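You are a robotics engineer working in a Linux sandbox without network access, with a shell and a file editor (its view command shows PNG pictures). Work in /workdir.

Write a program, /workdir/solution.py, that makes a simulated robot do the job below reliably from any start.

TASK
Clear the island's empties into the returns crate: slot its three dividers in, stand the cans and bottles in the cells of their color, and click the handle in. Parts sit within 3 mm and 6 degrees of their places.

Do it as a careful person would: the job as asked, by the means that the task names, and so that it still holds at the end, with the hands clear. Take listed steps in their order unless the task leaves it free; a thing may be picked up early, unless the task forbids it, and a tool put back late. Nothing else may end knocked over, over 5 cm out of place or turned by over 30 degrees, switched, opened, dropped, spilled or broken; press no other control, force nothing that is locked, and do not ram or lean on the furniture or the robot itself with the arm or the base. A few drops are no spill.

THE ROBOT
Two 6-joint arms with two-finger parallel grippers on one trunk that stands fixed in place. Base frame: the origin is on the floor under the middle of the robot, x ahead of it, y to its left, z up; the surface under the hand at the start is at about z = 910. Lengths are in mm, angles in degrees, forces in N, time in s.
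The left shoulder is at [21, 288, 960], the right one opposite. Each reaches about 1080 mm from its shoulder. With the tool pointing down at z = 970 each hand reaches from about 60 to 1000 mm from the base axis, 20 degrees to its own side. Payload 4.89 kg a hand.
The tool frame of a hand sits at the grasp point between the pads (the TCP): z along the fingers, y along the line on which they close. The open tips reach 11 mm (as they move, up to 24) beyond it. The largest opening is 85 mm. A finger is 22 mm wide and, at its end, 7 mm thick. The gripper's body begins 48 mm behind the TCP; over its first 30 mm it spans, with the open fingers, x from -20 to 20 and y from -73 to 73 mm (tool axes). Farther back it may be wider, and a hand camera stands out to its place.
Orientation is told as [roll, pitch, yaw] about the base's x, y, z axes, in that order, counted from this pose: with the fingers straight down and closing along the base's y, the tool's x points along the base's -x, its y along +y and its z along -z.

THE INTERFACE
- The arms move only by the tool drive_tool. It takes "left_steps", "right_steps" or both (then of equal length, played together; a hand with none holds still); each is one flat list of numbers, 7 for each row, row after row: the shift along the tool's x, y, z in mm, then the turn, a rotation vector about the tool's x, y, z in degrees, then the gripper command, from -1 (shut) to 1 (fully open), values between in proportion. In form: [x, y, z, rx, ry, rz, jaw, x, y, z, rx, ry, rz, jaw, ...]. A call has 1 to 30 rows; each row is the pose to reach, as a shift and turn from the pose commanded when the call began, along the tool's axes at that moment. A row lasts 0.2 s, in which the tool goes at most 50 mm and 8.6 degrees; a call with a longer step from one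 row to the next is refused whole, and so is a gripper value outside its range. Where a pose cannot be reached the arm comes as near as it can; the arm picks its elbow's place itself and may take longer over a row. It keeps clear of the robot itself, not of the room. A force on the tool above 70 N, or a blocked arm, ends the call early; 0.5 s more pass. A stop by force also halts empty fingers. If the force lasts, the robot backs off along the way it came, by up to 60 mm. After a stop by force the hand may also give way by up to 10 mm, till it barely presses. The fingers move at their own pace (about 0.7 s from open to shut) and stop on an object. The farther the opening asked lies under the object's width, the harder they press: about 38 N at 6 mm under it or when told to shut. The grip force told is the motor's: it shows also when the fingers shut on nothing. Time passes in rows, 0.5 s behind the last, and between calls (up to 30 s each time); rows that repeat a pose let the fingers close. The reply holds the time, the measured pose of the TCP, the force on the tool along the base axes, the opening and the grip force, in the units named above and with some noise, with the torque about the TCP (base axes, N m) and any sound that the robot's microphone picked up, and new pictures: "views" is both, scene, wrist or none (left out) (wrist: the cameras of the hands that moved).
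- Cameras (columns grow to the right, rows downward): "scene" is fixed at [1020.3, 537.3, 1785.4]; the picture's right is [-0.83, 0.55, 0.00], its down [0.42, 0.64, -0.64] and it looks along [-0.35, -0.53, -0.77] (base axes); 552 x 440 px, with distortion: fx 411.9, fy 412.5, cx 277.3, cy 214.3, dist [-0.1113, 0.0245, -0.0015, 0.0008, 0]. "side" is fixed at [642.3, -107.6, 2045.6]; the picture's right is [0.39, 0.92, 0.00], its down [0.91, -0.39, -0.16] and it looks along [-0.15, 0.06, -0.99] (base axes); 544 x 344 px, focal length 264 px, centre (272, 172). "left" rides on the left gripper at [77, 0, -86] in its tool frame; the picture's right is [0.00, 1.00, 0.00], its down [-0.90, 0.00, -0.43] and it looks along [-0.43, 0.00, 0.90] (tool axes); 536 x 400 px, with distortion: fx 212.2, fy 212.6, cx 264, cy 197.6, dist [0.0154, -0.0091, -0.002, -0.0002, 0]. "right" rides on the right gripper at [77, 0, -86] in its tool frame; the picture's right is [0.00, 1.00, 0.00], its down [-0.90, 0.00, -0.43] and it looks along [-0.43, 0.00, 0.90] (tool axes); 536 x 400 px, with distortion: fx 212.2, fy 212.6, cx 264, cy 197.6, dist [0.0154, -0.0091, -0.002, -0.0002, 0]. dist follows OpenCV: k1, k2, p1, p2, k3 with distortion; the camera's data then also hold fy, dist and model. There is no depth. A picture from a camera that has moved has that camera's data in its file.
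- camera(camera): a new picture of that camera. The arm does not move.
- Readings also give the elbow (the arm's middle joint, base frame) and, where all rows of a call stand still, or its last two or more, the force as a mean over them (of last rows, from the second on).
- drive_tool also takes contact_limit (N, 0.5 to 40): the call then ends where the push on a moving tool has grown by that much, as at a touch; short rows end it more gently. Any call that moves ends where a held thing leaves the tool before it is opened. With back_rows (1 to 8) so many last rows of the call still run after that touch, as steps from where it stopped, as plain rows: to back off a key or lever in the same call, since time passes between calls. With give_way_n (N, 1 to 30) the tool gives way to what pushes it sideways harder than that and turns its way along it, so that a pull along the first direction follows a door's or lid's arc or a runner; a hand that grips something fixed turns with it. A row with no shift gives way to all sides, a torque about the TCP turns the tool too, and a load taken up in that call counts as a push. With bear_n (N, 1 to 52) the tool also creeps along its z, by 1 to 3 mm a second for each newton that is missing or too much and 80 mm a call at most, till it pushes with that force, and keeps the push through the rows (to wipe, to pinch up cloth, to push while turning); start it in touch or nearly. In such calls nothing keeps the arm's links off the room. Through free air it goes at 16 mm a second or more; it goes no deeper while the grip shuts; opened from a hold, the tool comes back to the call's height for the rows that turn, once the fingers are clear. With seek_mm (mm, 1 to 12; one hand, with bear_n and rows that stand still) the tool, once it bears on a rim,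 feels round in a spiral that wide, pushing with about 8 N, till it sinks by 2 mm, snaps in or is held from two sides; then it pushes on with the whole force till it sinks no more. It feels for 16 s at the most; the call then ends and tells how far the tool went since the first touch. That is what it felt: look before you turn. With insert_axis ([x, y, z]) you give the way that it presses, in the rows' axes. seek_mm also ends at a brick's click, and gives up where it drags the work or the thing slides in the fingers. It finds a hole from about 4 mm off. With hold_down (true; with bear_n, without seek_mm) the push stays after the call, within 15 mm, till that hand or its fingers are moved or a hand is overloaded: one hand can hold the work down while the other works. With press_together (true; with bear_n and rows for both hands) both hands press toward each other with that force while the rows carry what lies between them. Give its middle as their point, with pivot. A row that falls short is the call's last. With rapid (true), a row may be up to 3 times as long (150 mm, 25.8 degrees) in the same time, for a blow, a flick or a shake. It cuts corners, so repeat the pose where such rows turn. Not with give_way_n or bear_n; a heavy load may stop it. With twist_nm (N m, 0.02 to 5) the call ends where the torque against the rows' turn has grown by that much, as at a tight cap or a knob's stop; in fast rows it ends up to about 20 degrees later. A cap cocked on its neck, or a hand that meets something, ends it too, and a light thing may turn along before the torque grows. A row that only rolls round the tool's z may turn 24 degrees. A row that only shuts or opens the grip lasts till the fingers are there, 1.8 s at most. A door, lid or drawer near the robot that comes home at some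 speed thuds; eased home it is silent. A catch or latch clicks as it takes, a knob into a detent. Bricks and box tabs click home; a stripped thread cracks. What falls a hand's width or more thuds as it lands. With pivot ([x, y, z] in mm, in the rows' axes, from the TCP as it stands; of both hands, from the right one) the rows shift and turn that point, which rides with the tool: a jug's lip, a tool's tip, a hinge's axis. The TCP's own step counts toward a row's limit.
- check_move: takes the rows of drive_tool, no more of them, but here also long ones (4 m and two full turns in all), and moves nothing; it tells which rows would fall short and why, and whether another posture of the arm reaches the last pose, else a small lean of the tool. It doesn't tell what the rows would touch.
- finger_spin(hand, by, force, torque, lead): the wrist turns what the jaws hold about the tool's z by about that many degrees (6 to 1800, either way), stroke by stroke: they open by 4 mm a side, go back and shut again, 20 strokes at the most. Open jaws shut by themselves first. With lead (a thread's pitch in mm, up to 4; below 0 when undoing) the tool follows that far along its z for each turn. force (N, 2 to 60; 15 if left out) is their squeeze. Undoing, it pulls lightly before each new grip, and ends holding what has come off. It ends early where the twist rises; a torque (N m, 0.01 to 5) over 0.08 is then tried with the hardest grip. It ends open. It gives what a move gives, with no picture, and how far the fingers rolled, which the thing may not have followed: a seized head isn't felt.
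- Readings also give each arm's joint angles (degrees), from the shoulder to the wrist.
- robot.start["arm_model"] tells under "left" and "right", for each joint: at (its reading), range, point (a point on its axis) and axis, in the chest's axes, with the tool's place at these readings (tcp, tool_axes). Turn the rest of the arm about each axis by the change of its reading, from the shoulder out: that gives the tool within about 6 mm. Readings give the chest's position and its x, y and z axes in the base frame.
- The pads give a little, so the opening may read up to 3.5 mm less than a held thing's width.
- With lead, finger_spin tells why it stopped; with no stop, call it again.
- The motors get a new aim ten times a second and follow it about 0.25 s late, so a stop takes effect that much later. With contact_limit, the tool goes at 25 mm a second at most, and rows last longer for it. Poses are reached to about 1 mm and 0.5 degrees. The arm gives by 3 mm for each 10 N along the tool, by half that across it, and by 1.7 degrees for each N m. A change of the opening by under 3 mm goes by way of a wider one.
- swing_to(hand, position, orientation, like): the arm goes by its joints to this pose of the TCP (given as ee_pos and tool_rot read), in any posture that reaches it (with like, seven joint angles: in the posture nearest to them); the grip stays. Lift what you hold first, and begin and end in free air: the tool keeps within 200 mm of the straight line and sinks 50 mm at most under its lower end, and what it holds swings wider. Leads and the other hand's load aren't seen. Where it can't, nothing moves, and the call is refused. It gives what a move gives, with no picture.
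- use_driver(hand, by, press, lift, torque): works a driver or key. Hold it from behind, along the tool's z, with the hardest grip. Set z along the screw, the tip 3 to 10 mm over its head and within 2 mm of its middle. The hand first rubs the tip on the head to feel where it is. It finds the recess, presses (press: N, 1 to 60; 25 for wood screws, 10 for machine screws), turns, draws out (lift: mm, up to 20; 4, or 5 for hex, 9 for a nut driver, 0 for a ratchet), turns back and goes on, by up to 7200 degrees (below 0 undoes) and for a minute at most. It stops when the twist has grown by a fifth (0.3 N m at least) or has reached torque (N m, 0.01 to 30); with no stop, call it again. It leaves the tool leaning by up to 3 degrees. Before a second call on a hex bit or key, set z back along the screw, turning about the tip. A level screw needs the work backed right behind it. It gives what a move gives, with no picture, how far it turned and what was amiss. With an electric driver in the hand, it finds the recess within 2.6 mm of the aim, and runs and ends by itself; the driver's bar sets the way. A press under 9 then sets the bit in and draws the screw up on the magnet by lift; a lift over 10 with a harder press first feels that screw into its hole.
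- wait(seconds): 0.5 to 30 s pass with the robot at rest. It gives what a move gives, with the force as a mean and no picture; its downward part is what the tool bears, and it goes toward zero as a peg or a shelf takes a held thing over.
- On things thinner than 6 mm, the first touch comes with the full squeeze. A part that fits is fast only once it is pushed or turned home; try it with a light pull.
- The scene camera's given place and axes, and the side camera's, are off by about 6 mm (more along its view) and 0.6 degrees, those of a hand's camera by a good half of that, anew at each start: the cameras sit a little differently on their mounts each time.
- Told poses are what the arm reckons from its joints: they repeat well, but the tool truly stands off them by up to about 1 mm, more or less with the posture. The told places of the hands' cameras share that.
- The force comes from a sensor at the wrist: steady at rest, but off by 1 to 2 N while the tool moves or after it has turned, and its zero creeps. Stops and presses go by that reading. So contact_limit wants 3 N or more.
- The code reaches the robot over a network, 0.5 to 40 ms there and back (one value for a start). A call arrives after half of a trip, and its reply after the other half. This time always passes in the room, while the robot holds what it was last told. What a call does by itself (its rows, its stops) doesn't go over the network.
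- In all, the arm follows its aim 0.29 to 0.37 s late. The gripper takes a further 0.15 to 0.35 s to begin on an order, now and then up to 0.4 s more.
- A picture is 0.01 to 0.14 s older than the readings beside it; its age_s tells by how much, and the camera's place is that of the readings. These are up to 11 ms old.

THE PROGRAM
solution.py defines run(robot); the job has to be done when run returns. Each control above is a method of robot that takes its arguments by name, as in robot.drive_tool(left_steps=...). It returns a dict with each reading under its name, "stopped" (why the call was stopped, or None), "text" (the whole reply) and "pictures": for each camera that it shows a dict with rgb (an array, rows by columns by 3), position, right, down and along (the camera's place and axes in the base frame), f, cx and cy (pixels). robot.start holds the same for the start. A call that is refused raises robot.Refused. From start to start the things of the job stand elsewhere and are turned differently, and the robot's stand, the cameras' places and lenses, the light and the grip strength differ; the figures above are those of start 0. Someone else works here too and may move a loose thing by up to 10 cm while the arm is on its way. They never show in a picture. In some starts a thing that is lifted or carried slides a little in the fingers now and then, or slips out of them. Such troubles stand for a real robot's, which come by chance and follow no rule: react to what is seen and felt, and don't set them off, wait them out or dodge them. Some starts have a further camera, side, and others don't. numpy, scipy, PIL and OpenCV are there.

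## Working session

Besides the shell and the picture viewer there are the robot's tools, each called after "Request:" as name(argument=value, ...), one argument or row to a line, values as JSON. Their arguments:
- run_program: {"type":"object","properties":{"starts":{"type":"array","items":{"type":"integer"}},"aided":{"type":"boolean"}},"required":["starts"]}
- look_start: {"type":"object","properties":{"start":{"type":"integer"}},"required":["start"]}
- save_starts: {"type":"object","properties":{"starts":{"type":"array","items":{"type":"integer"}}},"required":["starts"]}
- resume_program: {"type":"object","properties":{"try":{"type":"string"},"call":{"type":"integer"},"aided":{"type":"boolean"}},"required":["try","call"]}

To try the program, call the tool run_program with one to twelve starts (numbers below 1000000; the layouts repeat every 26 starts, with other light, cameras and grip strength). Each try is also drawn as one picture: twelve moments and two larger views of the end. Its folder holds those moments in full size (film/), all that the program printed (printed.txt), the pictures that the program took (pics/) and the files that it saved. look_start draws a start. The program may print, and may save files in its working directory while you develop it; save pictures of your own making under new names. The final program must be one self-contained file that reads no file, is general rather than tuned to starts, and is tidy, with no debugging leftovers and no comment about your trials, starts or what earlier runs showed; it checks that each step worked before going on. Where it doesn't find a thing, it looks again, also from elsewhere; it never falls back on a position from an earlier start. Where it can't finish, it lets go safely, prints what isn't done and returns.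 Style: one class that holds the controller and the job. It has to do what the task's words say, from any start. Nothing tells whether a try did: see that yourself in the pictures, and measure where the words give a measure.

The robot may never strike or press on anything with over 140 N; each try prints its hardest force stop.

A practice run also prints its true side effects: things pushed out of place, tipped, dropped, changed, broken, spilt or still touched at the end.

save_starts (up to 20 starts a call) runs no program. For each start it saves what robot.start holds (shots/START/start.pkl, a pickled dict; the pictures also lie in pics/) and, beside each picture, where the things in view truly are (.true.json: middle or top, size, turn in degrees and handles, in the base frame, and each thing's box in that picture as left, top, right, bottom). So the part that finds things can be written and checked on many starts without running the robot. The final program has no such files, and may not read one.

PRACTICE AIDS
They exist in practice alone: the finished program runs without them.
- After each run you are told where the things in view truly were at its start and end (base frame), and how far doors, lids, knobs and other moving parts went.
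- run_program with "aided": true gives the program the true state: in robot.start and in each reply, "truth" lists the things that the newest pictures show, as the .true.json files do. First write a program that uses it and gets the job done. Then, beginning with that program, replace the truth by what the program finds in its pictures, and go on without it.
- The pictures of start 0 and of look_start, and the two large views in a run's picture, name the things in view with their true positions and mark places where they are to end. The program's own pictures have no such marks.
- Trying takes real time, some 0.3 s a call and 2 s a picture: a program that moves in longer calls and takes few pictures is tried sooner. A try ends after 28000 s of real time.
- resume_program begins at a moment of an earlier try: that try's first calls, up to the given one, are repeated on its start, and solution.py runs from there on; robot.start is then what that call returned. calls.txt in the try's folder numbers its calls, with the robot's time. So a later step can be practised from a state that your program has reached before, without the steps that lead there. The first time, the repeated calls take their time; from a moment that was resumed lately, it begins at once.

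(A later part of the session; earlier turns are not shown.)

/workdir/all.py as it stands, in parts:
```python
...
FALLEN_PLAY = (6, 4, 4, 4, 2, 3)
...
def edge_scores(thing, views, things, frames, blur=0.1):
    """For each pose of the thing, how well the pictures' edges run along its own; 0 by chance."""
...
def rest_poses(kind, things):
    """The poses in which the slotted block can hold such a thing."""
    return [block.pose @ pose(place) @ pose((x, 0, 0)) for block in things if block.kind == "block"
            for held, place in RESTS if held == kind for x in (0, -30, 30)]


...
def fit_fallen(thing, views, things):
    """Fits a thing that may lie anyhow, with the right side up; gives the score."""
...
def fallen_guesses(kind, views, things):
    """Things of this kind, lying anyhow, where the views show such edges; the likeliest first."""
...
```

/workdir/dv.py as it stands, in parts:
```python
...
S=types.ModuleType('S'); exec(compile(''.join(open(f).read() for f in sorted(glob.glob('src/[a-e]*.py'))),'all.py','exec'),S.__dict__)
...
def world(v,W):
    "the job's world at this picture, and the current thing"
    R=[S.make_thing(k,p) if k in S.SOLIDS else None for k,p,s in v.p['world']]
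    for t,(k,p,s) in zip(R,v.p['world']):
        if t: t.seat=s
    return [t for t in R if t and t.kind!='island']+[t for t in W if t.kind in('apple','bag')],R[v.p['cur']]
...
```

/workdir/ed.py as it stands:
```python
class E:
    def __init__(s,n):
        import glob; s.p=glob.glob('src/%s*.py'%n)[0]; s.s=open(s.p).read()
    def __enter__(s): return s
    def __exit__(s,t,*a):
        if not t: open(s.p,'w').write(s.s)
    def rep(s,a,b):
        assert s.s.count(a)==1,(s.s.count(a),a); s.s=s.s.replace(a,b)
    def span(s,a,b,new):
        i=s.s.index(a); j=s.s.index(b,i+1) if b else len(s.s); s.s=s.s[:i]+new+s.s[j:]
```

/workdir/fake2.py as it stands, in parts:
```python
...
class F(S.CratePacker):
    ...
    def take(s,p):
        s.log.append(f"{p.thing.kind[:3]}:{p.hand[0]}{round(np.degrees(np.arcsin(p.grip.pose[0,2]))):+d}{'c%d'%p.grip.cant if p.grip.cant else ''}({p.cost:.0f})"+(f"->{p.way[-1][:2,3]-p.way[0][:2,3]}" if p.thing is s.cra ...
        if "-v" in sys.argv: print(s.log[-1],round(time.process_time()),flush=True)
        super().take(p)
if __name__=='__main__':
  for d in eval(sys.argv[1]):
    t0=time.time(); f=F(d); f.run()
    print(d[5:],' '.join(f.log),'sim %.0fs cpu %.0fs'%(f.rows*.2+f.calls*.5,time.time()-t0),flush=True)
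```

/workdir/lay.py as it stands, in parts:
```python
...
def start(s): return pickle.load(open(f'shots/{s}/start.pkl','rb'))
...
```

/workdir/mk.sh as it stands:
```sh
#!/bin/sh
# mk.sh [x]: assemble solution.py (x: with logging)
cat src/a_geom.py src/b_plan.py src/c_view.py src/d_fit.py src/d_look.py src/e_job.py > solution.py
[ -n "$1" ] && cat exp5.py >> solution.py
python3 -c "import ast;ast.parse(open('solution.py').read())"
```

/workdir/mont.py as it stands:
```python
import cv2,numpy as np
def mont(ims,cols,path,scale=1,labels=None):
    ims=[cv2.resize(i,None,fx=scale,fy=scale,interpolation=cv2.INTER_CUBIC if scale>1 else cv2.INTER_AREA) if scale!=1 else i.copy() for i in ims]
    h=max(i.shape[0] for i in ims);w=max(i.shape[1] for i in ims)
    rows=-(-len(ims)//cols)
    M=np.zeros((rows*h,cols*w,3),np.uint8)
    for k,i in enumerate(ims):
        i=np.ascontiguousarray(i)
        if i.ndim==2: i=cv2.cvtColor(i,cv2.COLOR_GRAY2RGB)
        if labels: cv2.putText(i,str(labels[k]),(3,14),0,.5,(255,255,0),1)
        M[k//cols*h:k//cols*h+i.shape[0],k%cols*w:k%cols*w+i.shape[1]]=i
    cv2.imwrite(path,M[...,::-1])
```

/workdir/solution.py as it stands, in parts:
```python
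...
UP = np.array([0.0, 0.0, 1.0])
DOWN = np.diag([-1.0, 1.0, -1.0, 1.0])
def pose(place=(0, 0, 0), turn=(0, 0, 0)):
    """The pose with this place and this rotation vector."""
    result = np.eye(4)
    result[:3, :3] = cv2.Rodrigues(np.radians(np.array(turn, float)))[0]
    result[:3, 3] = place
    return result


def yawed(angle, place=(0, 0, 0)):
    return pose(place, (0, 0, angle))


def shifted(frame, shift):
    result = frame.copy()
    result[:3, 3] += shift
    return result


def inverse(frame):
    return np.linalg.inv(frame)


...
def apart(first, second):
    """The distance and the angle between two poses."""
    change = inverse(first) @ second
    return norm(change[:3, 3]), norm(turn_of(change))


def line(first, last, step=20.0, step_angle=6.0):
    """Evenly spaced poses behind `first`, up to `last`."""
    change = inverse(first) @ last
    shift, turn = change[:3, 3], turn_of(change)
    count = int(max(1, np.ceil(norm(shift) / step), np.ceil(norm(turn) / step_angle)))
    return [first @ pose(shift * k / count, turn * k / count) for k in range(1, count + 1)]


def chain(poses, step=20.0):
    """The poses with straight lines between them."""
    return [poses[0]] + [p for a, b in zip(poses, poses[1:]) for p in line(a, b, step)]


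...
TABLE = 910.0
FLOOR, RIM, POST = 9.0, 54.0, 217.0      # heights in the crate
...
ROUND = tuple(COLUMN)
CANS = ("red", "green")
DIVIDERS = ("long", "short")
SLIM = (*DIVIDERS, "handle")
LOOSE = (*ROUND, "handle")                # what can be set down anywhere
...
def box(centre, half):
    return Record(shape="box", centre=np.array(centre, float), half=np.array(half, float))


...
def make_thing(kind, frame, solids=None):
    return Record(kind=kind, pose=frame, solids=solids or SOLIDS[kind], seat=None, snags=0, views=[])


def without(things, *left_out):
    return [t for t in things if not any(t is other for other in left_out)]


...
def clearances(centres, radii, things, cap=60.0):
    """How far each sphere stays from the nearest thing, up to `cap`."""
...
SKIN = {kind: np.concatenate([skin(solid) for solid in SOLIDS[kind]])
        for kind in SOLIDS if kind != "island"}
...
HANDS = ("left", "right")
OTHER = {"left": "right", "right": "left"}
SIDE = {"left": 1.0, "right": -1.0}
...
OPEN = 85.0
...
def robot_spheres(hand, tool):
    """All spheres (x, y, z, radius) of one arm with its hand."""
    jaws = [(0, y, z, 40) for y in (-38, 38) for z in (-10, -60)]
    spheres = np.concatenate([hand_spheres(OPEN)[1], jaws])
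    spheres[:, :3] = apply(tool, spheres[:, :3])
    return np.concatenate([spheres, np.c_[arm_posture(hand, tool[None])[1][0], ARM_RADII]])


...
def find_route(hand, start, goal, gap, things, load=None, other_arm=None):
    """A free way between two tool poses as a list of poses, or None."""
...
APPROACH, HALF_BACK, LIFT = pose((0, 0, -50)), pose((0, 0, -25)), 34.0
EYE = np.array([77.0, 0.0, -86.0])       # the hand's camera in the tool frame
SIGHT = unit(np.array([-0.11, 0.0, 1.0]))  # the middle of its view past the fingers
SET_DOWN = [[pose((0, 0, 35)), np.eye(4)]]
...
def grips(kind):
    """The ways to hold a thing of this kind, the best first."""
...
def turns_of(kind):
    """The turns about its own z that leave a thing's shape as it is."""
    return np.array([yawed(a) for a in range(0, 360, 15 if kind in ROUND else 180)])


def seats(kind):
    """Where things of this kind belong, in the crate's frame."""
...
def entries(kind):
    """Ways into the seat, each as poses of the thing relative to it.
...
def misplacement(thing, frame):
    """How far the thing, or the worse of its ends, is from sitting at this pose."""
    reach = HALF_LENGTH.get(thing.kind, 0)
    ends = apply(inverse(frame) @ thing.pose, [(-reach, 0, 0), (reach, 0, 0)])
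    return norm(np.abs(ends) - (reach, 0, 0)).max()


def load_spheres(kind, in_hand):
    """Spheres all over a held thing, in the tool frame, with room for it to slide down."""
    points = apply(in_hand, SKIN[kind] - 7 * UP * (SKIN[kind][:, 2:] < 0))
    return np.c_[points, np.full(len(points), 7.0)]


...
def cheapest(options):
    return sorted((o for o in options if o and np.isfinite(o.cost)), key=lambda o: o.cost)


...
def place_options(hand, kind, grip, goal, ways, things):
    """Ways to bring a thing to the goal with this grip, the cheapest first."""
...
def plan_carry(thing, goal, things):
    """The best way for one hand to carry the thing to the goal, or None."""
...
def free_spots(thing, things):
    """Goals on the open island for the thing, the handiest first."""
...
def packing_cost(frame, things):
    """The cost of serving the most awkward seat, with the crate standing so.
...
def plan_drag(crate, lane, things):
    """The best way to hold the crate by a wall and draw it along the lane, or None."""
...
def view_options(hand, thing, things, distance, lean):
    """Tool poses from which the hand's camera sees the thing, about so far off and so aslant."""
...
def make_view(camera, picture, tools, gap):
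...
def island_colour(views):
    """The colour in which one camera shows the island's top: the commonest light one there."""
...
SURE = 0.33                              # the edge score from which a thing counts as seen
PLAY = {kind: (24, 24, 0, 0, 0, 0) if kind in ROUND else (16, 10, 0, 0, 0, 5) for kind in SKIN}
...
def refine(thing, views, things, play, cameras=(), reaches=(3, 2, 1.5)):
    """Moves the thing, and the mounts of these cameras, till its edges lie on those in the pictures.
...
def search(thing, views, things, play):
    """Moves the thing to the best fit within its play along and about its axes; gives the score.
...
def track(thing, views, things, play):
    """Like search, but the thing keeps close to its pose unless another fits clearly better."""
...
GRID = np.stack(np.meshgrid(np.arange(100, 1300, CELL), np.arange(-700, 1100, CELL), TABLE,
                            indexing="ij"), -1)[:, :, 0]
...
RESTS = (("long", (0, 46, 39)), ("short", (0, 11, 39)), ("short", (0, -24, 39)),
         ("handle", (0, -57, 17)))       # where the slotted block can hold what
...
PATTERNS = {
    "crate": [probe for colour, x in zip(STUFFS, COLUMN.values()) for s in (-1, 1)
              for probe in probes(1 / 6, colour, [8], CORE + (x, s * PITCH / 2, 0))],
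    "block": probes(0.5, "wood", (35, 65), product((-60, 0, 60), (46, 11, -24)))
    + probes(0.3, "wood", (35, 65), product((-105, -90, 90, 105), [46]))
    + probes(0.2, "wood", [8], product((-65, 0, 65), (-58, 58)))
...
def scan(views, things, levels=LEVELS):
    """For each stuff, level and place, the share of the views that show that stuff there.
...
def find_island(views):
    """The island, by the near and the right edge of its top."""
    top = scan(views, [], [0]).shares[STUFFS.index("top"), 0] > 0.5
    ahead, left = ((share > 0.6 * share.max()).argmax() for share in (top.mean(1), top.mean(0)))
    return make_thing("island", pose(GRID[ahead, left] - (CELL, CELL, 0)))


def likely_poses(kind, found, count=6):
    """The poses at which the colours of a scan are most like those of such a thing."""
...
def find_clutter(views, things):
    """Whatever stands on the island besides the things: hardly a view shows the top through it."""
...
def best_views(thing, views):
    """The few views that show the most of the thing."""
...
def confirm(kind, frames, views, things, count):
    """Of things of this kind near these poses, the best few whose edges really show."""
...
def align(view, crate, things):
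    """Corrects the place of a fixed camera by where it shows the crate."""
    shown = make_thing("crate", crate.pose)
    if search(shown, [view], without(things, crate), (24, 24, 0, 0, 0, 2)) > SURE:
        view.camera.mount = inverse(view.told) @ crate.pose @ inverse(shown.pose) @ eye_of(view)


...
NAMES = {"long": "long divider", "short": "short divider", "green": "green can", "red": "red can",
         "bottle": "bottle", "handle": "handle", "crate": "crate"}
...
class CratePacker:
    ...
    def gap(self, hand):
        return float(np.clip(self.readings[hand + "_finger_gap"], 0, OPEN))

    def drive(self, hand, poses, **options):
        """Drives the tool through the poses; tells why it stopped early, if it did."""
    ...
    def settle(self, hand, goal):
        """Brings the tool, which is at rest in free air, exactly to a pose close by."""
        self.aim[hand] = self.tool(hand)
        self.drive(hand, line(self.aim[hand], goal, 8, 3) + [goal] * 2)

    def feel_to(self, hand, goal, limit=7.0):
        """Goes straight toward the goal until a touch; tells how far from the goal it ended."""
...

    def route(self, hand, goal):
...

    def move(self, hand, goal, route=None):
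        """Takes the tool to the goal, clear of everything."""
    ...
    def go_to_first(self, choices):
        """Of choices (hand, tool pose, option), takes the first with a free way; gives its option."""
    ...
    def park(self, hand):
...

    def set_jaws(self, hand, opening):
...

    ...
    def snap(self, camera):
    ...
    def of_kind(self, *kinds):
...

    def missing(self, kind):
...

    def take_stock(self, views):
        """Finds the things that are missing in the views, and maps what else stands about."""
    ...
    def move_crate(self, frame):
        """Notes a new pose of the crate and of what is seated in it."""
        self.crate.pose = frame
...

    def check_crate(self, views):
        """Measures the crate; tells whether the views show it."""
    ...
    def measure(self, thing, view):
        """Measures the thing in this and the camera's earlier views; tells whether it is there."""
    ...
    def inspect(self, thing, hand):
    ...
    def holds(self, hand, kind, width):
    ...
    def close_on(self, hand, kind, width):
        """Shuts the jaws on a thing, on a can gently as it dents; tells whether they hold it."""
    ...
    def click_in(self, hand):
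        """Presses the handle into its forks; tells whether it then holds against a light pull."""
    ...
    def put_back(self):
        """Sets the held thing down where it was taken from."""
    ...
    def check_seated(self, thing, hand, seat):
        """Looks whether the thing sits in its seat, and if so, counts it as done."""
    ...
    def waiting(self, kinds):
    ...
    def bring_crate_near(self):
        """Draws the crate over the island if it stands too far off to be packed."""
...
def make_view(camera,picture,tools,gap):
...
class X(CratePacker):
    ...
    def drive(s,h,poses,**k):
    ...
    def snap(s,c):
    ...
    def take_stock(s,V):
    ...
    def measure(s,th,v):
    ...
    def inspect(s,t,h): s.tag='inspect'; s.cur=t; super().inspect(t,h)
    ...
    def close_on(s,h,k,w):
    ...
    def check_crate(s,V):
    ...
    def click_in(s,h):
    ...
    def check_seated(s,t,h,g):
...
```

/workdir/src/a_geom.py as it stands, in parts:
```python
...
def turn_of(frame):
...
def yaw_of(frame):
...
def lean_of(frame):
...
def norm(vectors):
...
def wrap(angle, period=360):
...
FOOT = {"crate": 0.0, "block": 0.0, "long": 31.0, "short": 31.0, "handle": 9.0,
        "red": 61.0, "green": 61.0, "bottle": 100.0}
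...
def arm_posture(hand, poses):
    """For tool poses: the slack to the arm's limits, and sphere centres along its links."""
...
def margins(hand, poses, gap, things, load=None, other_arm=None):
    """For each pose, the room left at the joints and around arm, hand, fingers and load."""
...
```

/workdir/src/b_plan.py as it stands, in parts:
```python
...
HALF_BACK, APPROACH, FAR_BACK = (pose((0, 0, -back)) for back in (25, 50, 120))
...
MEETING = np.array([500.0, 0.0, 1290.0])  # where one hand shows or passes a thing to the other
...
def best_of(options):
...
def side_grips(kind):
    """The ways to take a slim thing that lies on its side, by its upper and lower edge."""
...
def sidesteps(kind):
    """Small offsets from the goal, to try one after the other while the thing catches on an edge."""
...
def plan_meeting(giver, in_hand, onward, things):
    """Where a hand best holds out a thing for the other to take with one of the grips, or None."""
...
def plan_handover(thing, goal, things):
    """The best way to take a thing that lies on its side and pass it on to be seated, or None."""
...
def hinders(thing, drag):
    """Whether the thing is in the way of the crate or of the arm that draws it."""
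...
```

```bash
cd /workdir && cp -r src src_bak1 && cat > /tmp/e1.py <<'EOF'
from ed import E
with E('e') as e:
    e.span('SURVEYS = (','class CratePacker','''SURVEYS = (                              # the left tool's places and forward leans, for two rounds
    (((600, 170, 1320), 22), ((470, 320, 1370), 10)),
    (((450, 200, 1330), 16), ((660, 330, 1340), 16)))
MOST_TRIES = 24                          # looks and carries for the things of one kind
UNSEEN = (make_thing("island", pose((150, -1500, TABLE))),     # kept clear of till it is mapped
          make_thing("clutter", pose((900, 0, TABLE)), [box((0, 0, 0), (560, 900, POST + 8))]))


''')
    e.rep('self.things, self.crate, self.hold = [UNSEEN], None, None','self.things, self.crate, self.hold = list(UNSEEN), None, None')
    e.span('    def route(self','    def move(self','''    def route(self, hand, goal):
        things, load, other = self.things, None, OTHER[hand]
        other_arm = robot_spheres(other, self.tool(other), self.gap(other))
        if self.hold:
            held, things = self.hold.thing, without(things, self.hold.thing)
            if self.hold.hand == hand:
                load = load_spheres(held.kind, self.hold.pose)
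            else:
                other_arm = np.concatenate([other_arm, load_spheres(held.kind, held.pose)])
        return find_route(hand, self.tool(hand), goal, self.gap(hand), things, load, other_arm)

''')
    e.span('        tools = {hand: self.tool(hand) for hand in HANDS}\n        gap =','    def of_kind','''        tools, gaps = ({hand: read(hand) for hand in HANDS} for read in (self.tool, self.gap))
        return make_view(self.cameras[camera], reply["pictures"][camera], tools, gaps)

    def look_at(self, thing, hands, distance, lean, taken=()):
        """A close picture of the thing, from another side than the views already taken."""
        options = [o for hand in hands for o in view_options(hand, thing, self.things, distance, lean)]
        for option in options:
            way, turn = apart(self.tool(option.hand), option.tool)
            option.cost += way / 300 + turn / 90
            for way, turn in (apart(view.tool @ pose(EYE), option.tool @ pose(EYE)) for view in taken):
                option.cost += max(0, 200 - way) / 20 + max(0, 90 - turn) / 6
        hand = self.go_to_first((o.hand, o.tool, o) for o in cheapest(options)[:5]).hand
        self.set_jaws(hand, OPEN)
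        return self.snap(hand)

    def look_round(self, thing, hands, distance, lean, count):
        """Close pictures of the thing from several sides."""
        taken = []
        for _ in range(count):
            taken.append(self.look_at(thing, hands, distance, lean, taken))
        return taken

    def overview(self, hands=HANDS):
        """Pictures of the whole island, from the fixed cameras and these hands."""
        for hand in HANDS:
            self.park(hand)
        views = [self.snap(camera) for camera in self.cameras if camera not in HANDS]
        survey = next(self.surveys)
        for hand in hands:
            self.set_jaws(hand, OPEN)
            views.append(self.snap(hand))
            for (x, y, z), lean in survey:
                goal = pose((x, y * SIDE[hand], z), (0, -lean, 0)) @ DOWN
                if route := self.route(hand, goal):
                    self.move(hand, goal, route)
                    views.append(self.snap(hand))
            self.park(hand)
        return views

    def calibrate(self, hand, views):
        """Learns how the hand's camera sits, from the crate in these and new views; gives the new."""
        taken, things = self.look_round(self.crate, [hand], 330, 20, 4), without(self.things, *UNSEEN)
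        search(self.crate, taken, things, PLAY["crate"])
        own = [view for view in views + taken if view.camera.name == hand]
        refine(self.crate, own, things, PLAY["crate"], [self.cameras[hand]], (8, 6, 4, 3, 2, 1.5))
        return taken

    def discover(self):
        """Finds the island and the crate, calibrates the cameras on it and finds the other things."""
        for _ in range(3):
            views = self.overview()
            for camera in self.cameras.values():
                camera.white = island_colour([view for view in views if view.camera is camera])
            known = [find_island(views)]
            for frame in likely_poses("crate", scan(views, known), 1):
                for view in best_views(make_thing("crate", frame), views):
                    known += confirm("crate", [frame], [view], known, 2 - len(known))
            if len(known) == 2:
                break
        else:
            raise RuntimeError("the crate isn't to be seen")
        self.crate = known[1]
        self.things = [*known, find_clutter(views, known), UNSEEN[1]]
        for hand in HANDS:
            views += self.calibrate(hand, views)
        for view in views:
            if view.tool is None:
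                align(view, self.crate, known)
        self.things = known
        self.take_stock(views, ("block", *DIVIDERS, *CANS), ("bottle", "handle"))
        if any(map(self.missing, ROUND + SLIM)):
            self.look_again()

''')
    e.span('    def take_stock','    def move_crate','''    def take_stock(self, views, *rounds):
        """Finds the missing things of each round's kinds, if upright, and maps what else is about."""
        self.things = without(self.things, *self.of_kind("clutter"))
        for kinds in rounds:
            found = scan(views, self.things)
            for kind in filter(self.missing, kinds):
                frames = upright_poses(kind, found, self.things, self.missing(kind) + 3)
                self.things += confirm(kind, frames, views, self.things, self.missing(kind))
        self.things.append(find_clutter(views, self.things))

    def hunt(self, kind, views):
        """Finds a lost thing however it lies, by close looks where the views hint at it; gives these."""
        known, taken = without(self.things, *self.of_kind("clutter")), []
        for guess in fallen_guesses(kind, views, known):
            guess.views = self.look_round(guess, HANDS, 250, 30, 3)
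            taken += guess.views
            if fit_fallen(guess, guess.views, known) > SURE:
                self.things.append(guess)
                break
        return taken

    def look_again(self, stuck=()):
        """Surveys the island anew, and more closely round the things of the kinds that are stuck."""
        views = self.overview()
        self.locate_crate(views)
        for thing in self.waiting(("block", *SLIM, *ROUND)):
            shown, thing.views = best_views(thing, views), []
            if track(thing, shown, self.things, PLAY[thing.kind]) < SURE and thing.kind != "block":
                self.things = without(self.things, thing)
        self.take_stock(views, ("block", *CANS), ("bottle",))
        close = [view for kind in SLIM + ROUND if self.missing(kind) for view in self.hunt(kind, views)]
        for thing in self.waiting(stuck):
            close += self.look_round(thing, HANDS, 330, 40, 3)
        if close:
            self.take_stock(views + close)

    def locate_crate(self, views):
        """Measures the crate, and seeks it nearby if it isn't where it was."""
        if not self.check_crate(best_views(self.crate, views)):
            frames = [shifted(self.crate.pose, (x, y, 0))
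                      for x, y in product(range(-100, 101, 25), repeat=2)]
            crates = confirm("crate", frames, views, [], 1)
            if not crates:
                raise RuntimeError("the crate isn't to be seen")
            self.move_crate(crates[0].pose)

''')
    e.rep('''        search(thing, views, self.things, PLAY[thing.kind])
''','''        search(thing, views, self.things, FALLEN_PLAY if thing.fallen else PLAY[thing.kind])
''')
    e.span('    def release(self','    def click_in','''    def withdraw(self, hand, opening, back=APPROACH):
        """Opens the jaws so far and draws the hand back."""
        self.set_jaws(hand, min(opening, OPEN))
        self.drive(hand, line(self.aim[hand], self.aim[hand] @ back, 10))

    def release(self):
        hold, self.hold = self.hold, None
        self.withdraw(hold.hand, hold.grip.width + 12)

    def seize(self, hand, thing, grip, target):
        """Feels the hand from just behind the target to it, and grips the thing there."""
        self.settle(hand, target @ APPROACH)
        if self.feel_to(hand, target) > 3 or not self.close_on(hand, thing.kind, grip.width):
            self.withdraw(hand, grip.opening, inverse(self.aim[hand]) @ target @ APPROACH)
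            raise RuntimeError(f"the fingers missed the {NAMES[thing.kind]}")
        self.hold = Record(hand=hand, thing=thing, grip=grip, pose=inverse(grip.pose),
                           home=self.aim[hand] @ inverse(grip.pose))
        thing.views = []

    def take(self, plan):
        """Grips the plan's thing where it is, after a last look at it."""
        hand, thing, grasp = plan.hand, plan.thing, plan.pick.turn @ plan.grip.pose
        self.park(OTHER[hand])
        self.set_jaws(hand, plan.grip.opening)
        self.move(hand, thing.pose @ grasp @ APPROACH)
        if not self.measure(thing, self.snap(hand)):
            raise RuntimeError(f"the {NAMES[thing.kind]} isn't where it was")
        self.seize(hand, thing, plan.grip, thing.pose @ grasp)

    def still_holds(self):
        return self.holds(self.hold.hand, self.hold.thing.kind, self.hold.grip.width)

    def check_hold(self):
        if not self.still_holds():
            raise RuntimeError(f"the {NAMES[self.hold.thing.kind]} has slipped out")

    def gauge(self):
        """Shows the held thing to the other hand's camera, to learn how it has slid in the fingers."""
        hand, thing, views = self.hold.hand, self.hold.thing, []
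        self.check_hold()
        self.go_to_first([(hand, shifted(DOWN, MEETING - (DOWN @ self.hold.pose)[:3, 3]), None)])
        self.set_jaws(OTHER[hand], OPEN)
        for goal in side_views(OTHER[hand]):
            self.move(OTHER[hand], goal)
            views.append(self.snap(OTHER[hand]))
        slid = make_thing(thing.kind, thing.pose)
        if search(slid, views, [], self.hold.grip.play) > 0.75 * SURE:
            thing.pose, self.hold.pose = slid.pose, inverse(self.tool(hand)) @ slid.pose

    def hand_over(self, onward):
        """Passes the held thing to the other hand, which takes it with one of the onward grips."""
        self.gauge()
        hold, taker = self.hold, OTHER[self.hold.hand]
        meeting = plan_meeting(hold.hand, hold.pose, onward, without(self.things, hold.thing))
        if not meeting:
            raise RuntimeError(f"the {NAMES[hold.thing.kind]} can't be passed on")
        self.go_to_first([(hold.hand, meeting.tool, None)])
        target = hold.thing.pose @ meeting.turn @ meeting.grip.pose
        self.set_jaws(taker, meeting.grip.opening)
        self.move(taker, target @ FAR_BACK)
        self.seize(taker, hold.thing, meeting.grip, target)
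        self.withdraw(hold.hand, hold.grip.opening, FAR_BACK)

    def line_up(self, goal):
        """Brings the held thing over its goal, by sight; gives the thing's poses on the way in."""
        hand, thing, surveyed = self.hold.hand, self.hold.thing, False
        ways = SET_DOWN if goal.seat is None else entries(thing.kind)
        grip = Record(pose=inverse(self.hold.pose), width=self.hold.grip.width)
        for _ in range(4):
            options = place_options(hand, thing.kind, grip, goal, ways, without(self.things, thing))
            for option in options:
                option.cost += min(sum(apart(self.tool(hand), option.tools[0])) / 4, 8)
            place = self.go_to_first((hand, o.tools[0], o) for o in cheapest(options)[:4])
            self.check_hold()
            if goal.seat is not None:
                if not self.check_crate([self.snap(hand)]) and not surveyed:
                    self.locate_crate(self.overview([OTHER[hand]]))
                    surveyed = True
                goal.pose = self.crate.pose @ seats(thing.kind)[goal.seat]
            way = goal.pose @ place.way
            if sum(apart(self.tool(hand), way[0] @ grip.pose)) < 8:
                return way
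        raise RuntimeError(f"the {NAMES[thing.kind]} doesn't come into line")

    def put(self, goal):
        """Brings the held thing to its goal, feels it in and lets go."""
        hand, thing = self.hold.hand, self.hold.thing
        clicks = thing.kind == "handle" and goal.seat is not None
        for sidestep in sidesteps(thing.kind):
            tools = list(self.line_up(goal) @ sidestep @ inverse(self.hold.pose))
            self.settle(hand, tools[0])
            passed = list(takewhile(lambda tool: self.feel_to(hand, tool) < 12, tools[1:]))
            if len(passed) == len(tools) - 1 and (not clicks or self.click_in(hand)):
                self.release()
                return
            self.drive(hand, chain([self.aim[hand]] + tools[:-1][len(passed)::-1], 8))
            self.gauge()
        raise RuntimeError(f"the {NAMES[thing.kind]} doesn't go in")

''')
    e.span('    def put_back(self','    # ---- the steps in their order','''    def check_seated(self, thing, hand, seat):
        """Looks whether the thing sits in its seat, in doubt twice, and if so counts it as done."""
        play = (8, 8, 0, 0, 0, 0) if thing.kind in ROUND else (0, 0, 16, 0, 6, 0)
        views = []
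        for allowed in (2.3, 2.6 + 0.4 * thing.seatings):
            in_view = thing.kind in ROUND and not views
            views.append(self.snap(hand) if in_view else self.look_at(thing, [hand], 250, 35, views))
            self.check_crate(views)
            thing.pose = home = self.crate.pose @ seats(thing.kind)[seat]
            seen = track(thing, views, self.things, play) > 0.75 * SURE
            if seen and misplacement(thing, home) < allowed:
                thing.seat = seat
                return
        thing.seatings += 1
        if not seen:
            raise RuntimeError(f"the {NAMES[thing.kind]} doesn't show in its seat")

    def carry(self, plan):
        """Takes the plan's thing to its goal."""
        self.take(plan)
        self.drive(plan.hand, line(self.aim[plan.hand], shifted(self.aim[plan.hand], LIFT * UP), 8))
        self.check_hold()
        if plan.onward:
            self.hand_over(plan.onward)
        hand = self.hold.hand
        self.put(plan.goal)
        plan.thing.pose, plan.thing.fallen = plan.goal.pose, False
        if plan.goal.seat is not None:
            self.check_seated(plan.thing, hand, plan.goal.seat)

    def draw(self, drag):
        """Takes the crate by a wall and draws it along its lane."""
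        self.take(drag)
        self.hold.pose = inverse(drag.pick.turn @ drag.grip.pose)
        self.drive(drag.hand, chain([self.aim[drag.hand]] + drag.way, 8))
        self.hold = None
        self.withdraw(drag.hand, drag.grip.opening)
        self.inspect(self.crate, drag.hand)

    def let_go(self):
        """Sets down what a hand still holds: where it came from, or else on a free spot."""
        hold = self.hold
        if hold and self.still_holds():
            frames = [hold.home] + [spot.pose @ turn for spot in free_spots(hold.thing, self.things)
                                    for turn in turns_of(hold.thing.kind)]
            goal = self.go_to_first((hold.hand, shifted(tool, LIFT * UP), tool)
                                    for tool in frames @ inverse(hold.pose))
            self.settle(hold.hand, self.aim[hold.hand])
            self.feel_to(hold.hand, goal)
            self.release()
        elif hold:  # it has fallen, and is somewhere below
            hold.thing.pose[2, 3], self.hold = min(hold.home[2, 3], TABLE + 100), None

    def attempt(self, plan):
        """Carries out the plan, or first has a close look at its thing; recovers from trouble."""
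        self.tries[plan.thing.kind] += 1
        if self.tries[plan.thing.kind] > MOST_TRIES:
            raise RuntimeError(f"too many tries with the {NAMES[plan.thing.kind]} have failed")
        try:
            if plan.thing is self.crate:
                self.draw(plan)
            elif any(view.camera.name == plan.hand for view in plan.thing.views):
                self.carry(plan)
            else:
                self.inspect(plan.thing, plan.hand)
        except RuntimeError as trouble:
            print(f"Looking again: {trouble}.")
            self.let_go()
            self.look_again()

''')
    e.span('    def bring_crate_near','    def next_plan','''    def bring_crate_near(self):
        """Draws the crate over the island if it stands too far off to be packed."""
        while drag := plan_drag(self.crate, self.things):
            while any(hinders(thing, drag) for thing in self.waiting(LOOSE)):
                plan = plan_clearing(drag, self.things)
                if not plan:
                    return
                self.attempt(plan)
            self.attempt(drag)

''')
    e.rep('''            if plans:
                return plans[0]
''','''            if kind in SLIM and not plans:
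                plans = cheapest(plan_handover(t, goal, self.things) for t in alike if t.fallen)
            if plans:
                return plans[0]
''')
    e.rep('''                return
            self.look_again()
''','''                return
            self.look_again(("crate", *kinds))
''')
with E('b') as e:
    e.rep('''    return Record(pose=tool, width=width, opening=opening, cant=cant,
''','''    play = (6, 4, 0, 20, 0, 10) if roll else (12, 0, 24, 0, 14, 0)  # how the thing can slide in it
    return Record(pose=tool, width=width, opening=opening, cant=cant, play=play,
''')
    e.rep('return [np.eye(4)] + [pose((x, y, 0)) for x','return [np.eye(4)] * 2 + [pose((x, y, 0)) for x')
    e.rep('''                         pick=pick, place=place, goal=goal) for pick in picks[:1] for place in places[:1]]''','''                         pick=pick, place=place, goal=goal, onward=None)
                  for pick in picks[:1] for place in places[:1]]''')
    e.rep('''    """The best way to draw the crate over the island to where all seats are in reach, or None."""
    loose =''','''    """The best way to draw the crate to where all seats are in reach; None if there is no need."""
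    present = packing_cost(crate.pose, things)
    if present < 32:
        return None
    loose =''')
    e.span('''    for plan in plans:
        plan.cost += 2 * packing''','def view_options','''    for plan in plans:
        plan.packing = packing_cost(plan.lane[-1], things)
        plan.cost += 2 * plan.packing + 5 * sum(hinders(t, plan) for t in loose)
    return best_of(plan for plan in plans if plan.packing < present - 8)


def plan_clearing(drag, things):
    """The best way to set a thing that hinders the drag down where it doesn't, or None."""
    reserved, plans = things + [make_thing("crate", frame) for frame in drag.lane], []
    for thing in (t for t in things if t.kind in LOOSE and hinders(t, drag)):
        spots = [spot for spot in free_spots(thing, reserved)
                 if not hinders(make_thing(thing.kind, spot.pose), drag)]
        plans += [plan_carry(thing, spot, things) for spot in spots[:4]]
    return best_of(plans)


def sighting(centre, side, slant, yaw, distance):
    """The tool pose from which the hand's camera looks at a place, from this side and so aslant."""
    return (yawed(side, centre) @ pose(turn=(0, slant, 0)) @ yawed(yaw) @ DOWN
            @ pose(-EYE - distance * SIGHT))


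def side_views(hand):
    """Tool poses from which the hand's camera sees what the other hand shows to it."""
    return [sighting(MEETING, SIDE[hand] * side, 50, -SIDE[hand] * 90, 320) for side in (115, 65)]


''')
    e.rep('''    poses = np.array([yawed(side, centre) @ pose(turn=(0, slant, 0)) @ yawed(yaw) @ DOWN
                      @ pose(-EYE - (distance + more) * SIGHT) for (slant, side), yaw, more in choices])
''','''    poses = np.array([sighting(centre, side, slant, yaw, distance + more)
                      for (slant, side), yaw, more in choices])
''')
with E('d_l') as e:
    e.span('def rest_poses','def find_clutter','''def upright_poses(kind, found, things, count):
    """Where such a thing may stand: by the colours of a scan, and in the slotted block."""
    rests = [block.pose @ pose(place) @ pose((x, 0, 0)) for block in things if block.kind == "block"
             for held, place in RESTS if held == kind for x in (0, -30, 30)]
    return rests + (likely_poses(kind, found, count) if kind in PATTERNS else [])


''')
    e.rep('def likely_poses(kind, found, count=6)','def likely_poses(kind, found, count)')
    e.rep('''    guesses = [make_thing(kind, frame) for frame in (*best, *rest_poses(kind, things))]
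''','''    upright = upright_poses(kind, scan(views, things), things, 3)
    guesses = [make_thing(kind, frame) for frame in (*best, *upright)]
''')
    e.rep('''    heights[clearances(GRID + 5 * UP, 0.0, [t for t in things if t.kind in SKIN]) < 12] = 0
''','''    for level in range(5, 70, 15):
        heights[clearances(GRID + level * UP, 0.0, [t for t in things if t.kind in SKIN]) < 12] = 0
''')
EOF
python3 /tmp/e1.py 2>&1 || PYTHONPATH=. python3 /tmp/e1.py; ./mk.sh; python3 -m pyflakes solution.py 2>&1 | head
```

```text
python3.13: No module named pyflakes
```

```bash
cd /workdir && cat > /tmp/e2.py <<'EOF'
import sys; sys.path.insert(0,'.')
from ed import E
with E('e') as e:
    e.rep('''        for thing in self.waiting(("block", *SLIM, *ROUND)):
            shown, thing.views = best_views(thing, views), []
            if track(thing, shown, self.things, PLAY[thing.kind]) < SURE and thing.kind != "block":
                self.things = without(self.things, thing)
''','''        for thing in self.waiting(("block", *SLIM, *ROUND)):
            shown, thing.views = best_views(thing, views), []
            lost = thing.fallen or track(thing, shown, self.things, PLAY[thing.kind]) < SURE
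            if lost and thing.kind != "block":
                self.things = without(self.things, thing)
''')
    e.rep('''            hold.thing.pose[2, 3], self.hold = min(hold.home[2, 3], TABLE + 100), None
''','''            hold.thing.pose[2, 3], hold.thing.fallen = TABLE + FOOT[hold.thing.kind], True
            self.hold = None
''')
EOF
python3 /tmp/e2.py; grep -c "def gauge" src/e_job.py
cat > exp5.py <<'EOF'


import pickle,time,traceback
np.set_printoptions(suppress=True,precision=1,linewidth=200)
KIND={'returns crate':'crate','long divider':'long','short divider':'short','handle bar':'handle','empty water bottle':'bottle','soda can':'can','slotted block':'block'}
_mv=make_view
def make_view(camera,picture,tools,gap):
    v=_mv(camera,picture,tools,gap); v.picture=picture; return v
class X(CratePacker):
    pics=[]; tag='survey'; cur=None; truth=[]
    def say(s,*a): print(f"t{s.readings['t']:.0f}",*a)
    def drive(s,h,poses,**k):
        st=super().drive(h,poses,**k); r=s.readings
        if st or r.get('heard') or 'leant' in r['text'] or 'out of reach' in r['text']:
            s.say(f"   {h[0]} {s.tag} EVENT",st and ('touch' if 'as much as was asked' in st else st[:90]),r.get('heard'),'LEANT'*('leant' in r['text']),'REACH'*('out of reach' in r['text']),'err',s.tool(h)[:3,3]-poses[-1][:3,3],'at',s.tool(h)[:3,3],'F',r[h+'_ft_force'],'gap',r[h+'_finger_gap'],r[h+'_finger_force'])
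        return st
    def snap(s,c):
        v=super().snap(c); p=dict(v.picture); s.truth=s.readings.get('truth') or []
        p.update(cam=c,truth=s.truth,tag=s.tag,now={k:x for k,x in s.readings.items() if k not in('pictures','truth','text')},mount=v.camera.mount,
            cur=s.cur and ([i for i,t in enumerate(s.things) if t is s.cur]+[None])[0],hold=s.hold and s.hold.pose,world=[(t.kind,t.pose.copy(),t.seat) for t in s.things])
        s.pics.append(p); v.n=len(s.pics)-1; return v
    def off(s,th):
        C=[t for t in s.truth if KIND.get(t['name'])==('can' if th.kind in CANS else th.kind)]
        if not C: return ''
        t=min(C,key=lambda t:norm(t['centre']-th.pose[:3,3])); c=np.array(t['centre'])
        if th.kind in('crate','block'): c[2]=910
        new=yawed(t['yaw'] if th.kind not in ROUND else yaw_of(th.pose),c)
        d=inverse(th.pose)@new; bad=norm(d[:3,3])>3.2 or abs(t['tilt']-lean_of(th.pose))>2.5
        return f"{th.kind} off {d[:3,3]} {wrap(yaw_of(new)-yaw_of(th.pose),180):.1f} tilt {t['tilt']}/{lean_of(th.pose):.0f}"+' !!!!'*bool(bad)
    def score(s,th,v): return '%.2f #%d'%(edge_scores(th,[v],without(s.things,*UNSEEN),th.pose[None])[0],v.n)
    def calibrate(s,h,V):
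        s.tag='cal'; s.cur=s.crate; r=super().calibrate(h,V); m=s.cameras[h].mount; s.say('cal',h,m[:3,3],turn_of(m),s.off(s.crate),[s.score(s.crate,v) for v in r]); return r
    def take_stock(s,V,*a):
        super().take_stock(V,*a); s.say('stock',' '.join('%s(%d,%d)'%(t.kind[:3],*t.pose[:2,3]) for t in s.things))
        s.pics[-1]['clutter']=np.float16(s.things[-1].solids[0].distances)
    def look_again(s,*a): s.tag='again'; s.say('AGAIN',*a); super().look_again(*a)
    def hunt(s,k,V):
        s.tag='hunt'; n=len(s.things); r=super().hunt(k,V); th=s.things[-1]
        s.say('HUNT',k,len(r),len(s.things)>n and (s.off(th),th.pose[:3,3],[s.score(th,v) for v in th.views])); return r
    def measure(s,th,v):
        b=th.pose; ok=super().measure(th,v); s.say('  ',s.tag,ok,s.score(th,v),'moved %.1f'%apart(b,th.pose)[0],s.off(th)); return ok
    def inspect(s,t,h): s.tag='inspect'; s.cur=t; super().inspect(t,h)
    def take(s,p):
        s.say('TAKE',p.thing.kind,p.hand,'tilt',round(np.degrees(np.arcsin(p.grip.pose[0,2]))),'x %.0f'%p.grip.pose[0,3],'cant',p.grip.cant,'cost %.0f'%p.cost,'seat',hasattr(p,'goal') and p.goal.seat,'cpu %.0f'%time.process_time()); s.tag='near'; s.cur=p.thing; super().take(p); s.tag='hover'
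    def close_on(s,h,k,w):
        ok=super().close_on(h,k,w); s.tag='shut'; s.say('   grip',s.gap(h),s.readings[h+'_finger_force'],ok); return ok
    def gauge(s):
        s.tag='gauge'; b=s.hold.pose; super().gauge(); d=inverse(b)@s.hold.pose; s.say('   GAUGE',d[:3,3],turn_of(d),s.off(s.hold.thing),'#%d'%(len(s.pics)-1)); s.tag='hover'
    def check_crate(s,V):
        b=s.crate.pose; ok=super().check_crate(V); s.say('   crate',ok,s.score(s.crate,V[-1]),'moved %.1f'%apart(b,s.crate.pose)[0],s.off(s.crate),s.off(s.hold.thing) if s.hold else ''); return ok
    def click_in(s,h):
        s.tag='click'; ok=super().click_in(h); s.say('   click',ok,s.readings[h+'_ft_force']); return ok
    def check_seated(s,t,h,g):
        s.tag='done'
        try: super().check_seated(t,h,g)
        finally: s.say('   DONE',t.seat,'mis %.1f'%misplacement(t,s.crate.pose@seats(t.kind)[g]),s.off(t))
def run(robot):
    x=X(robot)
    try: x.run()
    except Exception as e: print('EXC',traceback.format_exc())
    finally: pickle.dump(x.pics,open('pics.pkl','wb')); print('END t',x.readings['t'],'cpu %.0f'%time.process_time(),'\n'*3000)
EOF
cat > fake.py <<'EOF'
# kinematic offline run of the job's planning in the true world (numbers) or a saved one (strings)
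from dv import *
import tw
np.set_printoptions(suppress=True,precision=0,linewidth=200)
class G(S.CratePacker):
    def __init__(s,n):
        s.n=n; s.T=None; super().__init__(S.Record(start=tw.start(int(n)%26),Refused=KeyError)); s.T=dict(s.aim); s.rows=0; s.calls=0; s.log=[]
    def discover(s):
        n=len(s.overview()),len(s.overview()); s.log.append('views%d,%d'%(n[0]-len(s.cameras),n[1]-len(s.cameras)))
        s.things=tw.world(S,s.n) if type(s.n)==int else [S.make_thing(k,p,so) for k,p,so in pickle.load(open('v/w_%s.pkl'%s.n,'rb'))]
        s.crate=s.of_kind('crate')[0]
    def tool(s,h): return s.T[h] if s.T else super().tool(h)
    def gap(s,h): return s.hold.grip.width if s.hold and s.hold.hand==h else s.opening[h]
    def drive(s,h,P,**k):
        s.T[h]=s.aim[h]=P[-1]; s.rows+=len(P); s.calls+=1+len(P)//31
        if S.arm_posture(h,np.array(P))[0].min()<-1: s.log.append('REACH!')
        if s.hold and s.hold.hand==h: s.hold.thing.pose=P[-1]@s.hold.pose
    def snap(s,c): return S.Record(tool=s.T.get(c),camera=s.cameras[c])
    def holds(s,*a): return True
    def measure(s,t,v): t.views.append(v); return True
    def check_crate(s,v): return True
    def click_in(s,h): return True
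    def check_seated(s,t,h,g):
        t.seat=g
        if t.kind not in S.ROUND: s.look_at(t,[h],250,35)
    def gauge(s):
        old,S.search=S.search,lambda *a:0
        try: super().gauge(); s.log.append('gauged')
        finally: S.search=old
    def put(s,goal):
        if '-g' in sys.argv: s.line_up(goal); s.gauge(); s.log.pop()
        super().put(goal)
    def look_again(s,*a): s.log.append('RECOVER')
    def take(s,p):
        s.log.append(f"{p.thing.kind[:3]}:{p.hand[0]}{round(np.degrees(np.arcsin(p.grip.pose[0,2]))):+d}{'c%d'%p.grip.cant if p.grip.cant else ''}({p.cost:.0f})"+(f"->{p.way[-1][:2,3]-p.way[0][:2,3]}" if p.thing is s.crate else '' if p.goal.seat is not None else f"->{p.goal.pose[:2,3]}"))
        if "-v" in sys.argv: print(s.log[-1],round(time.process_time()),flush=True)
        super().take(p)
if __name__=='__main__':
  for n in eval(sys.argv[1]):
    t0=time.time(); f=G(n); f.run()
    print(n,' '.join(f.log),'sim %.0fs cpu %.0fs'%(f.rows*.2+f.calls*.5,time.time()-t0),flush=True)
EOF
rm -f fake2.py; export OMP_NUM_THREADS=1 OPENBLAS_NUM_THREADS=1; timeout 500 python3 fake.py "[0]" -g & timeout 500 python3 fake.py "[19]" -v; wait
```

```text
1
red:l+0(1)->[630. -90.] 13
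cra:l-30(70)->[-187.  -13.] 13
bot:l+0(40)->[420.  30.] 29
lon:l-20(30) 33
bot:l-15(43)->[450. 180.] 51
sho:r+30(37) 56
sho:r+30(18) 58
gre:l-15(3) 62
gre:l-15(3) 65
Looking again: the left hand has no free way.
Looking again: the left hand has no free way.
Looking again: the left hand has no free way.
Looking again: the left hand has no free way.
Looking again: the left hand has no free way.
Looking again: the left hand has no free way.
Looking again: the left hand has no free way.
Looking again: the left hand has no free way.
Looking again: the left hand has no free way.
Looking again: the left hand has no free way.
Looking again: the left hand has no free way.
Looking again: the left hand has no free way.
Stopped: too many tries with the long divider have failed.
Not done: long divider, short divider, green can, red can, bottle, handle.
0 views4,4 lon:r-10(14) RECOVER lon:r-10(14) RECOVER lon:r-10(14) RECOVER lon:r-10(14) RECOVER lon:r-10(14) RECOVER lon:r-10(14) RECOVER lon:r-10(14) RECOVER lon:r-10(14) RECOVER lon:r-10(14) RECOVER lon:r-10(14) RECOVER lon:r-10(14) RECOVER lon:r-10(14) RECOVER sim 614s cpu 69s
red:l-30(24) 70
red:l+30(31) 72
bot:l-15(2) 91
bot:l-15(2) 97
han:r-40(35)->[ 630. -120.] 100
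han:l-20(13) 101
The crate is packed.
19 views4,4 red:l+0(1)->[630. -90.] cra:l-30(70)->[-187.  -13.] bot:l+0(40)->[420.  30.] lon:l-20(30) bot:l-15(43)->[450. 180.] sho:r+30(37) sho:r+30(18) gre:l-15(3) gre:l-15(3) red:l-30(24) red:l+30(31) bot:l-15(2) bot:l-15(2) han:r-40(35)->[ 630. -120.] han:l-20(13) sim 553s cpu 102s
```

```bash
cd /workdir && cat > /tmp/g1.py <<'EOF'
import sys; sys.path.insert(0,'.')
from dv import *
np.set_printoptions(suppress=True,precision=0,linewidth=200)
hand='left'; other='right'
g=S.grips('long')[0]; hp=S.inverse(g.pose)
T=S.shifted(S.DOWN,S.MEETING-(S.DOWN@hp)[:3,3])
print(S.margins(other,[T],5,[]))
oa=np.concatenate([S.robot_spheres(other,T,5),S.load_spheres('long',T@hp)])
for side in (115,65,90):
  for yaw in (-135,-90,-45,0,180):
    P=S.sighting(S.MEETING,side,50,yaw,320)
    print(side,yaw,P[:3,3],P[:3,2]*100,S.margins(hand,[P],85,list(S.UNSEEN),None,oa))
EOF
python3 /tmp/g1.py
```

```text
[[ 37. 420. 216. 181.  60.  60.  60.]]
115 -135 [ 460.  156. 1462.] [ 32. -69. -64.] [[153. 459.  76.  46.   9.  60.  60.]]
115 -90 [ 463.  179. 1439.] [ 32. -69. -64.] [[170. 450.  72.  64.  -7.  60.  60.]]
115 -45 [ 444.  191. 1416.] [ 32. -69. -64.] [[194. 328.  70.  91. -16.  60.  60.]]
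115 0 [ 413.  186. 1407.] [ 32. -69. -64.] [[211. 196.  69.  93. -16.  60.  60.]]
115 180 [ 436.  137. 1471.] [ 32. -69. -64.] [[154. 337.  79.  55.  22.  60.  60.]]
65 -135 [ 594.  131. 1462.] [-32. -69. -64.] [[-64. 266.  86.]]
65 -90 [ 613.  143. 1439.] [-32. -69. -64.] [[-58. 397.  87.]]
65 -45 [ 610.  166. 1416.] [-32. -69. -64.] [[-39. 502.  90.]]
65 0 [ 587.  186. 1407.] [-32. -69. -64.] [[-18. 374.  94.]]
65 180 [ 564.  137. 1471.] [-32. -69. -64.] [[-54. 128.  87.]]
90 -135 [ 530.  159. 1462.] [ -0. -77. -64.] [[ 51. 345.  68.  46.   8.  60.  60.]]
90 -90 [ 542.  178. 1439.] [ -0. -77. -64.] [[ 62. 470.  69.  64.  -0.  60.  60.]]
90 -45 [ 530.  197. 1416.] [ -0. -77. -64.] [[ 84. 433.  70.  93. -11.  60.  60.]]
90 0 [ 500.  205. 1407.] [ -0. -77. -64.] [[104. 306.  72. 103. -16.  60.  60.]]
90 180 [ 500.  151. 1471.] [ -0. -77. -64.] [[ 56. 212.  67.  65.  10.  60.  60.]]
```

```bash
cd /workdir && cat > /tmp/g1.py <<'EOF'
import sys; sys.path.insert(0,'.')
from dv import *
np.set_printoptions(suppress=True,precision=0,linewidth=200)
for M in ((500,0,1290),(460,0,1290),(420,0,1290),(440,0,1310)):
  S.MEETING[:]=M; print(M)
  hand='left'; other='right'
  for kind,G in [(k,S.grips(k)) for k in ('long','short','handle','bottle','red')]+[(k,S.side_grips(k)) for k in S.SLIM]:
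    A=[];B=[]
    for g in G:
      hp=S.inverse(g.pose)
      T=S.shifted(S.DOWN,S.MEETING-(S.DOWN@hp)[:3,3])
      A.append(S.margins(other,[T],g.width,list(S.UNSEEN),S.load_spheres(kind,hp)).min())
      oa=np.concatenate([S.robot_spheres(other,T,5),S.load_spheres(kind,T@hp)])
      B.append([S.margins(hand,[S.sighting(S.MEETING,side,50,-135,320)],85,list(S.UNSEEN),None,oa).min() for side in (125,115,90,80)])
    print('  ',kind,np.percentile(A,(0,50)),np.min(B,0))
EOF
python3 /tmp/g1.py
```

```text
(500, 0, 1290)
   long [-8. 36.] [24.  9.  8.  5.]
   short [ 1. 34.] [25.  9.  8.  5.]
   handle [-54.  39.] [15.  9.  8.  5.]
   bottle [-39. -17.] [22.  9.  8.  5.]
   red [23. 32.] [26.  9.  8.  5.]
   long [-35.  42.] [23.  9.  8.  5.]
   short [ 6. 43.] [26.  9.  8.  5.]
   handle [-36.  39.] [23.  9.  8.  5.]
(460, 0, 1290)
   long [11. 53.] [24.  5.  5. 14.]
   short [19. 52.] [24.  5.  5. 14.]
   handle [-34.  51.] [15.  5.  5. 14.]
   bottle [-20.   3.] [22.  5.  5. 14.]
   red [42. 51.] [24.  5.  5. 14.]
   long [-15.  60.] [23.  5.  5. 14.]
   short [25. 60.] [24.  5.  5. 14.]
   handle [-16.  57.] [23.  5.  5. 14.]
(420, 0, 1290)
   long [28. 60.] [21. -1.  2. 12.]
   short [37. 60.] [21. -1.  2. 12.]
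   handle [-16.  55.] [15. -1.  2. 12.]
   bottle [-3. 17.] [21. -1.  2. 12.]
   red [59. 60.] [21. -1.  2. 12.]
   long [ 4. 60.] [21. -1.  2. 12.]
   short [43. 60.] [21. -1.  2. 12.]
   handle [ 3. 60.] [21. -1.  2. 12.]
(440, 0, 1310)
   long [ 4. 47.] [22.  2.  4. 13.]
   short [12. 45.] [22.  2.  4. 13.]
   handle [-41.  50.] [15.  2.  4. 13.]
   bottle [-27.  -7.] [22.  2.  4. 13.]
   red [35. 43.] [22.  2.  4. 13.]
   long [-21.  54.] [22.  2.  4. 13.]
   short [18. 54.] [22.  2.  4. 13.]
   handle [-22.  50.] [22.  2.  4. 13.]
```

```bash
cd /workdir && cat > /tmp/g1.py <<'EOF'
import sys; sys.path.insert(0,'.')
from dv import *
np.set_printoptions(suppress=True,precision=0,linewidth=200)
for M,lean,slant,yaw in (((460,0,1290),20,35,-135),((460,0,1290),20,35,-90),((460,0,1290),25,30,-90)):
  S.MEETING[:]=M; print(M)
  for hand in S.HANDS:
   other=S.OTHER[hand]
   A=[];B=[]
   for kind,G in [(k,S.grips(k)) for k in ('long','short','handle','bottle','red')]+[(k,S.side_grips(k)) for k in S.SLIM]:
    for g in G:
      hp=S.inverse(g.pose); R=S.pose(turn=(-lean*S.SIDE[other],0,0))@S.DOWN
      T=S.shifted(R,S.MEETING-(R@hp)[:3,3])
      A.append(S.margins(other,[T],g.width,list(S.UNSEEN),S.load_spheres(kind,hp)).min())
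      oa=np.concatenate([S.robot_spheres(other,T,5),S.load_spheres(kind,T@hp)])
      B.append([S.margins(hand,[S.sighting(S.MEETING,side*S.SIDE[hand],slant,yaw*S.SIDE[hand],320)],85,list(S.UNSEEN),None,oa).min() for side in (135,125,115,90,80,70)])
   print('  ',np.percentile(A,(0,5,50)),np.min(B,0))
EOF
python3 /tmp/g1.py
```

```text
(460, 0, 1290)
   [33. 52. 60.] [ 30.  38.  43.   6. -24. -55.]
   [33. 52. 60.] [ 30.  38.  43.   6. -24. -55.]
(460, 0, 1290)
   [33. 52. 60.] [ 56.  60.  53.  16. -16. -50.]
   [33. 52. 60.] [ 56.  60.  53.  16. -16. -50.]
(460, 0, 1290)
   [38. 55. 60.] [ 60.  60.  53.  -6. -34. -63.]
   [38. 55. 60.] [ 60.  60.  53.  -6. -34. -63.]
```

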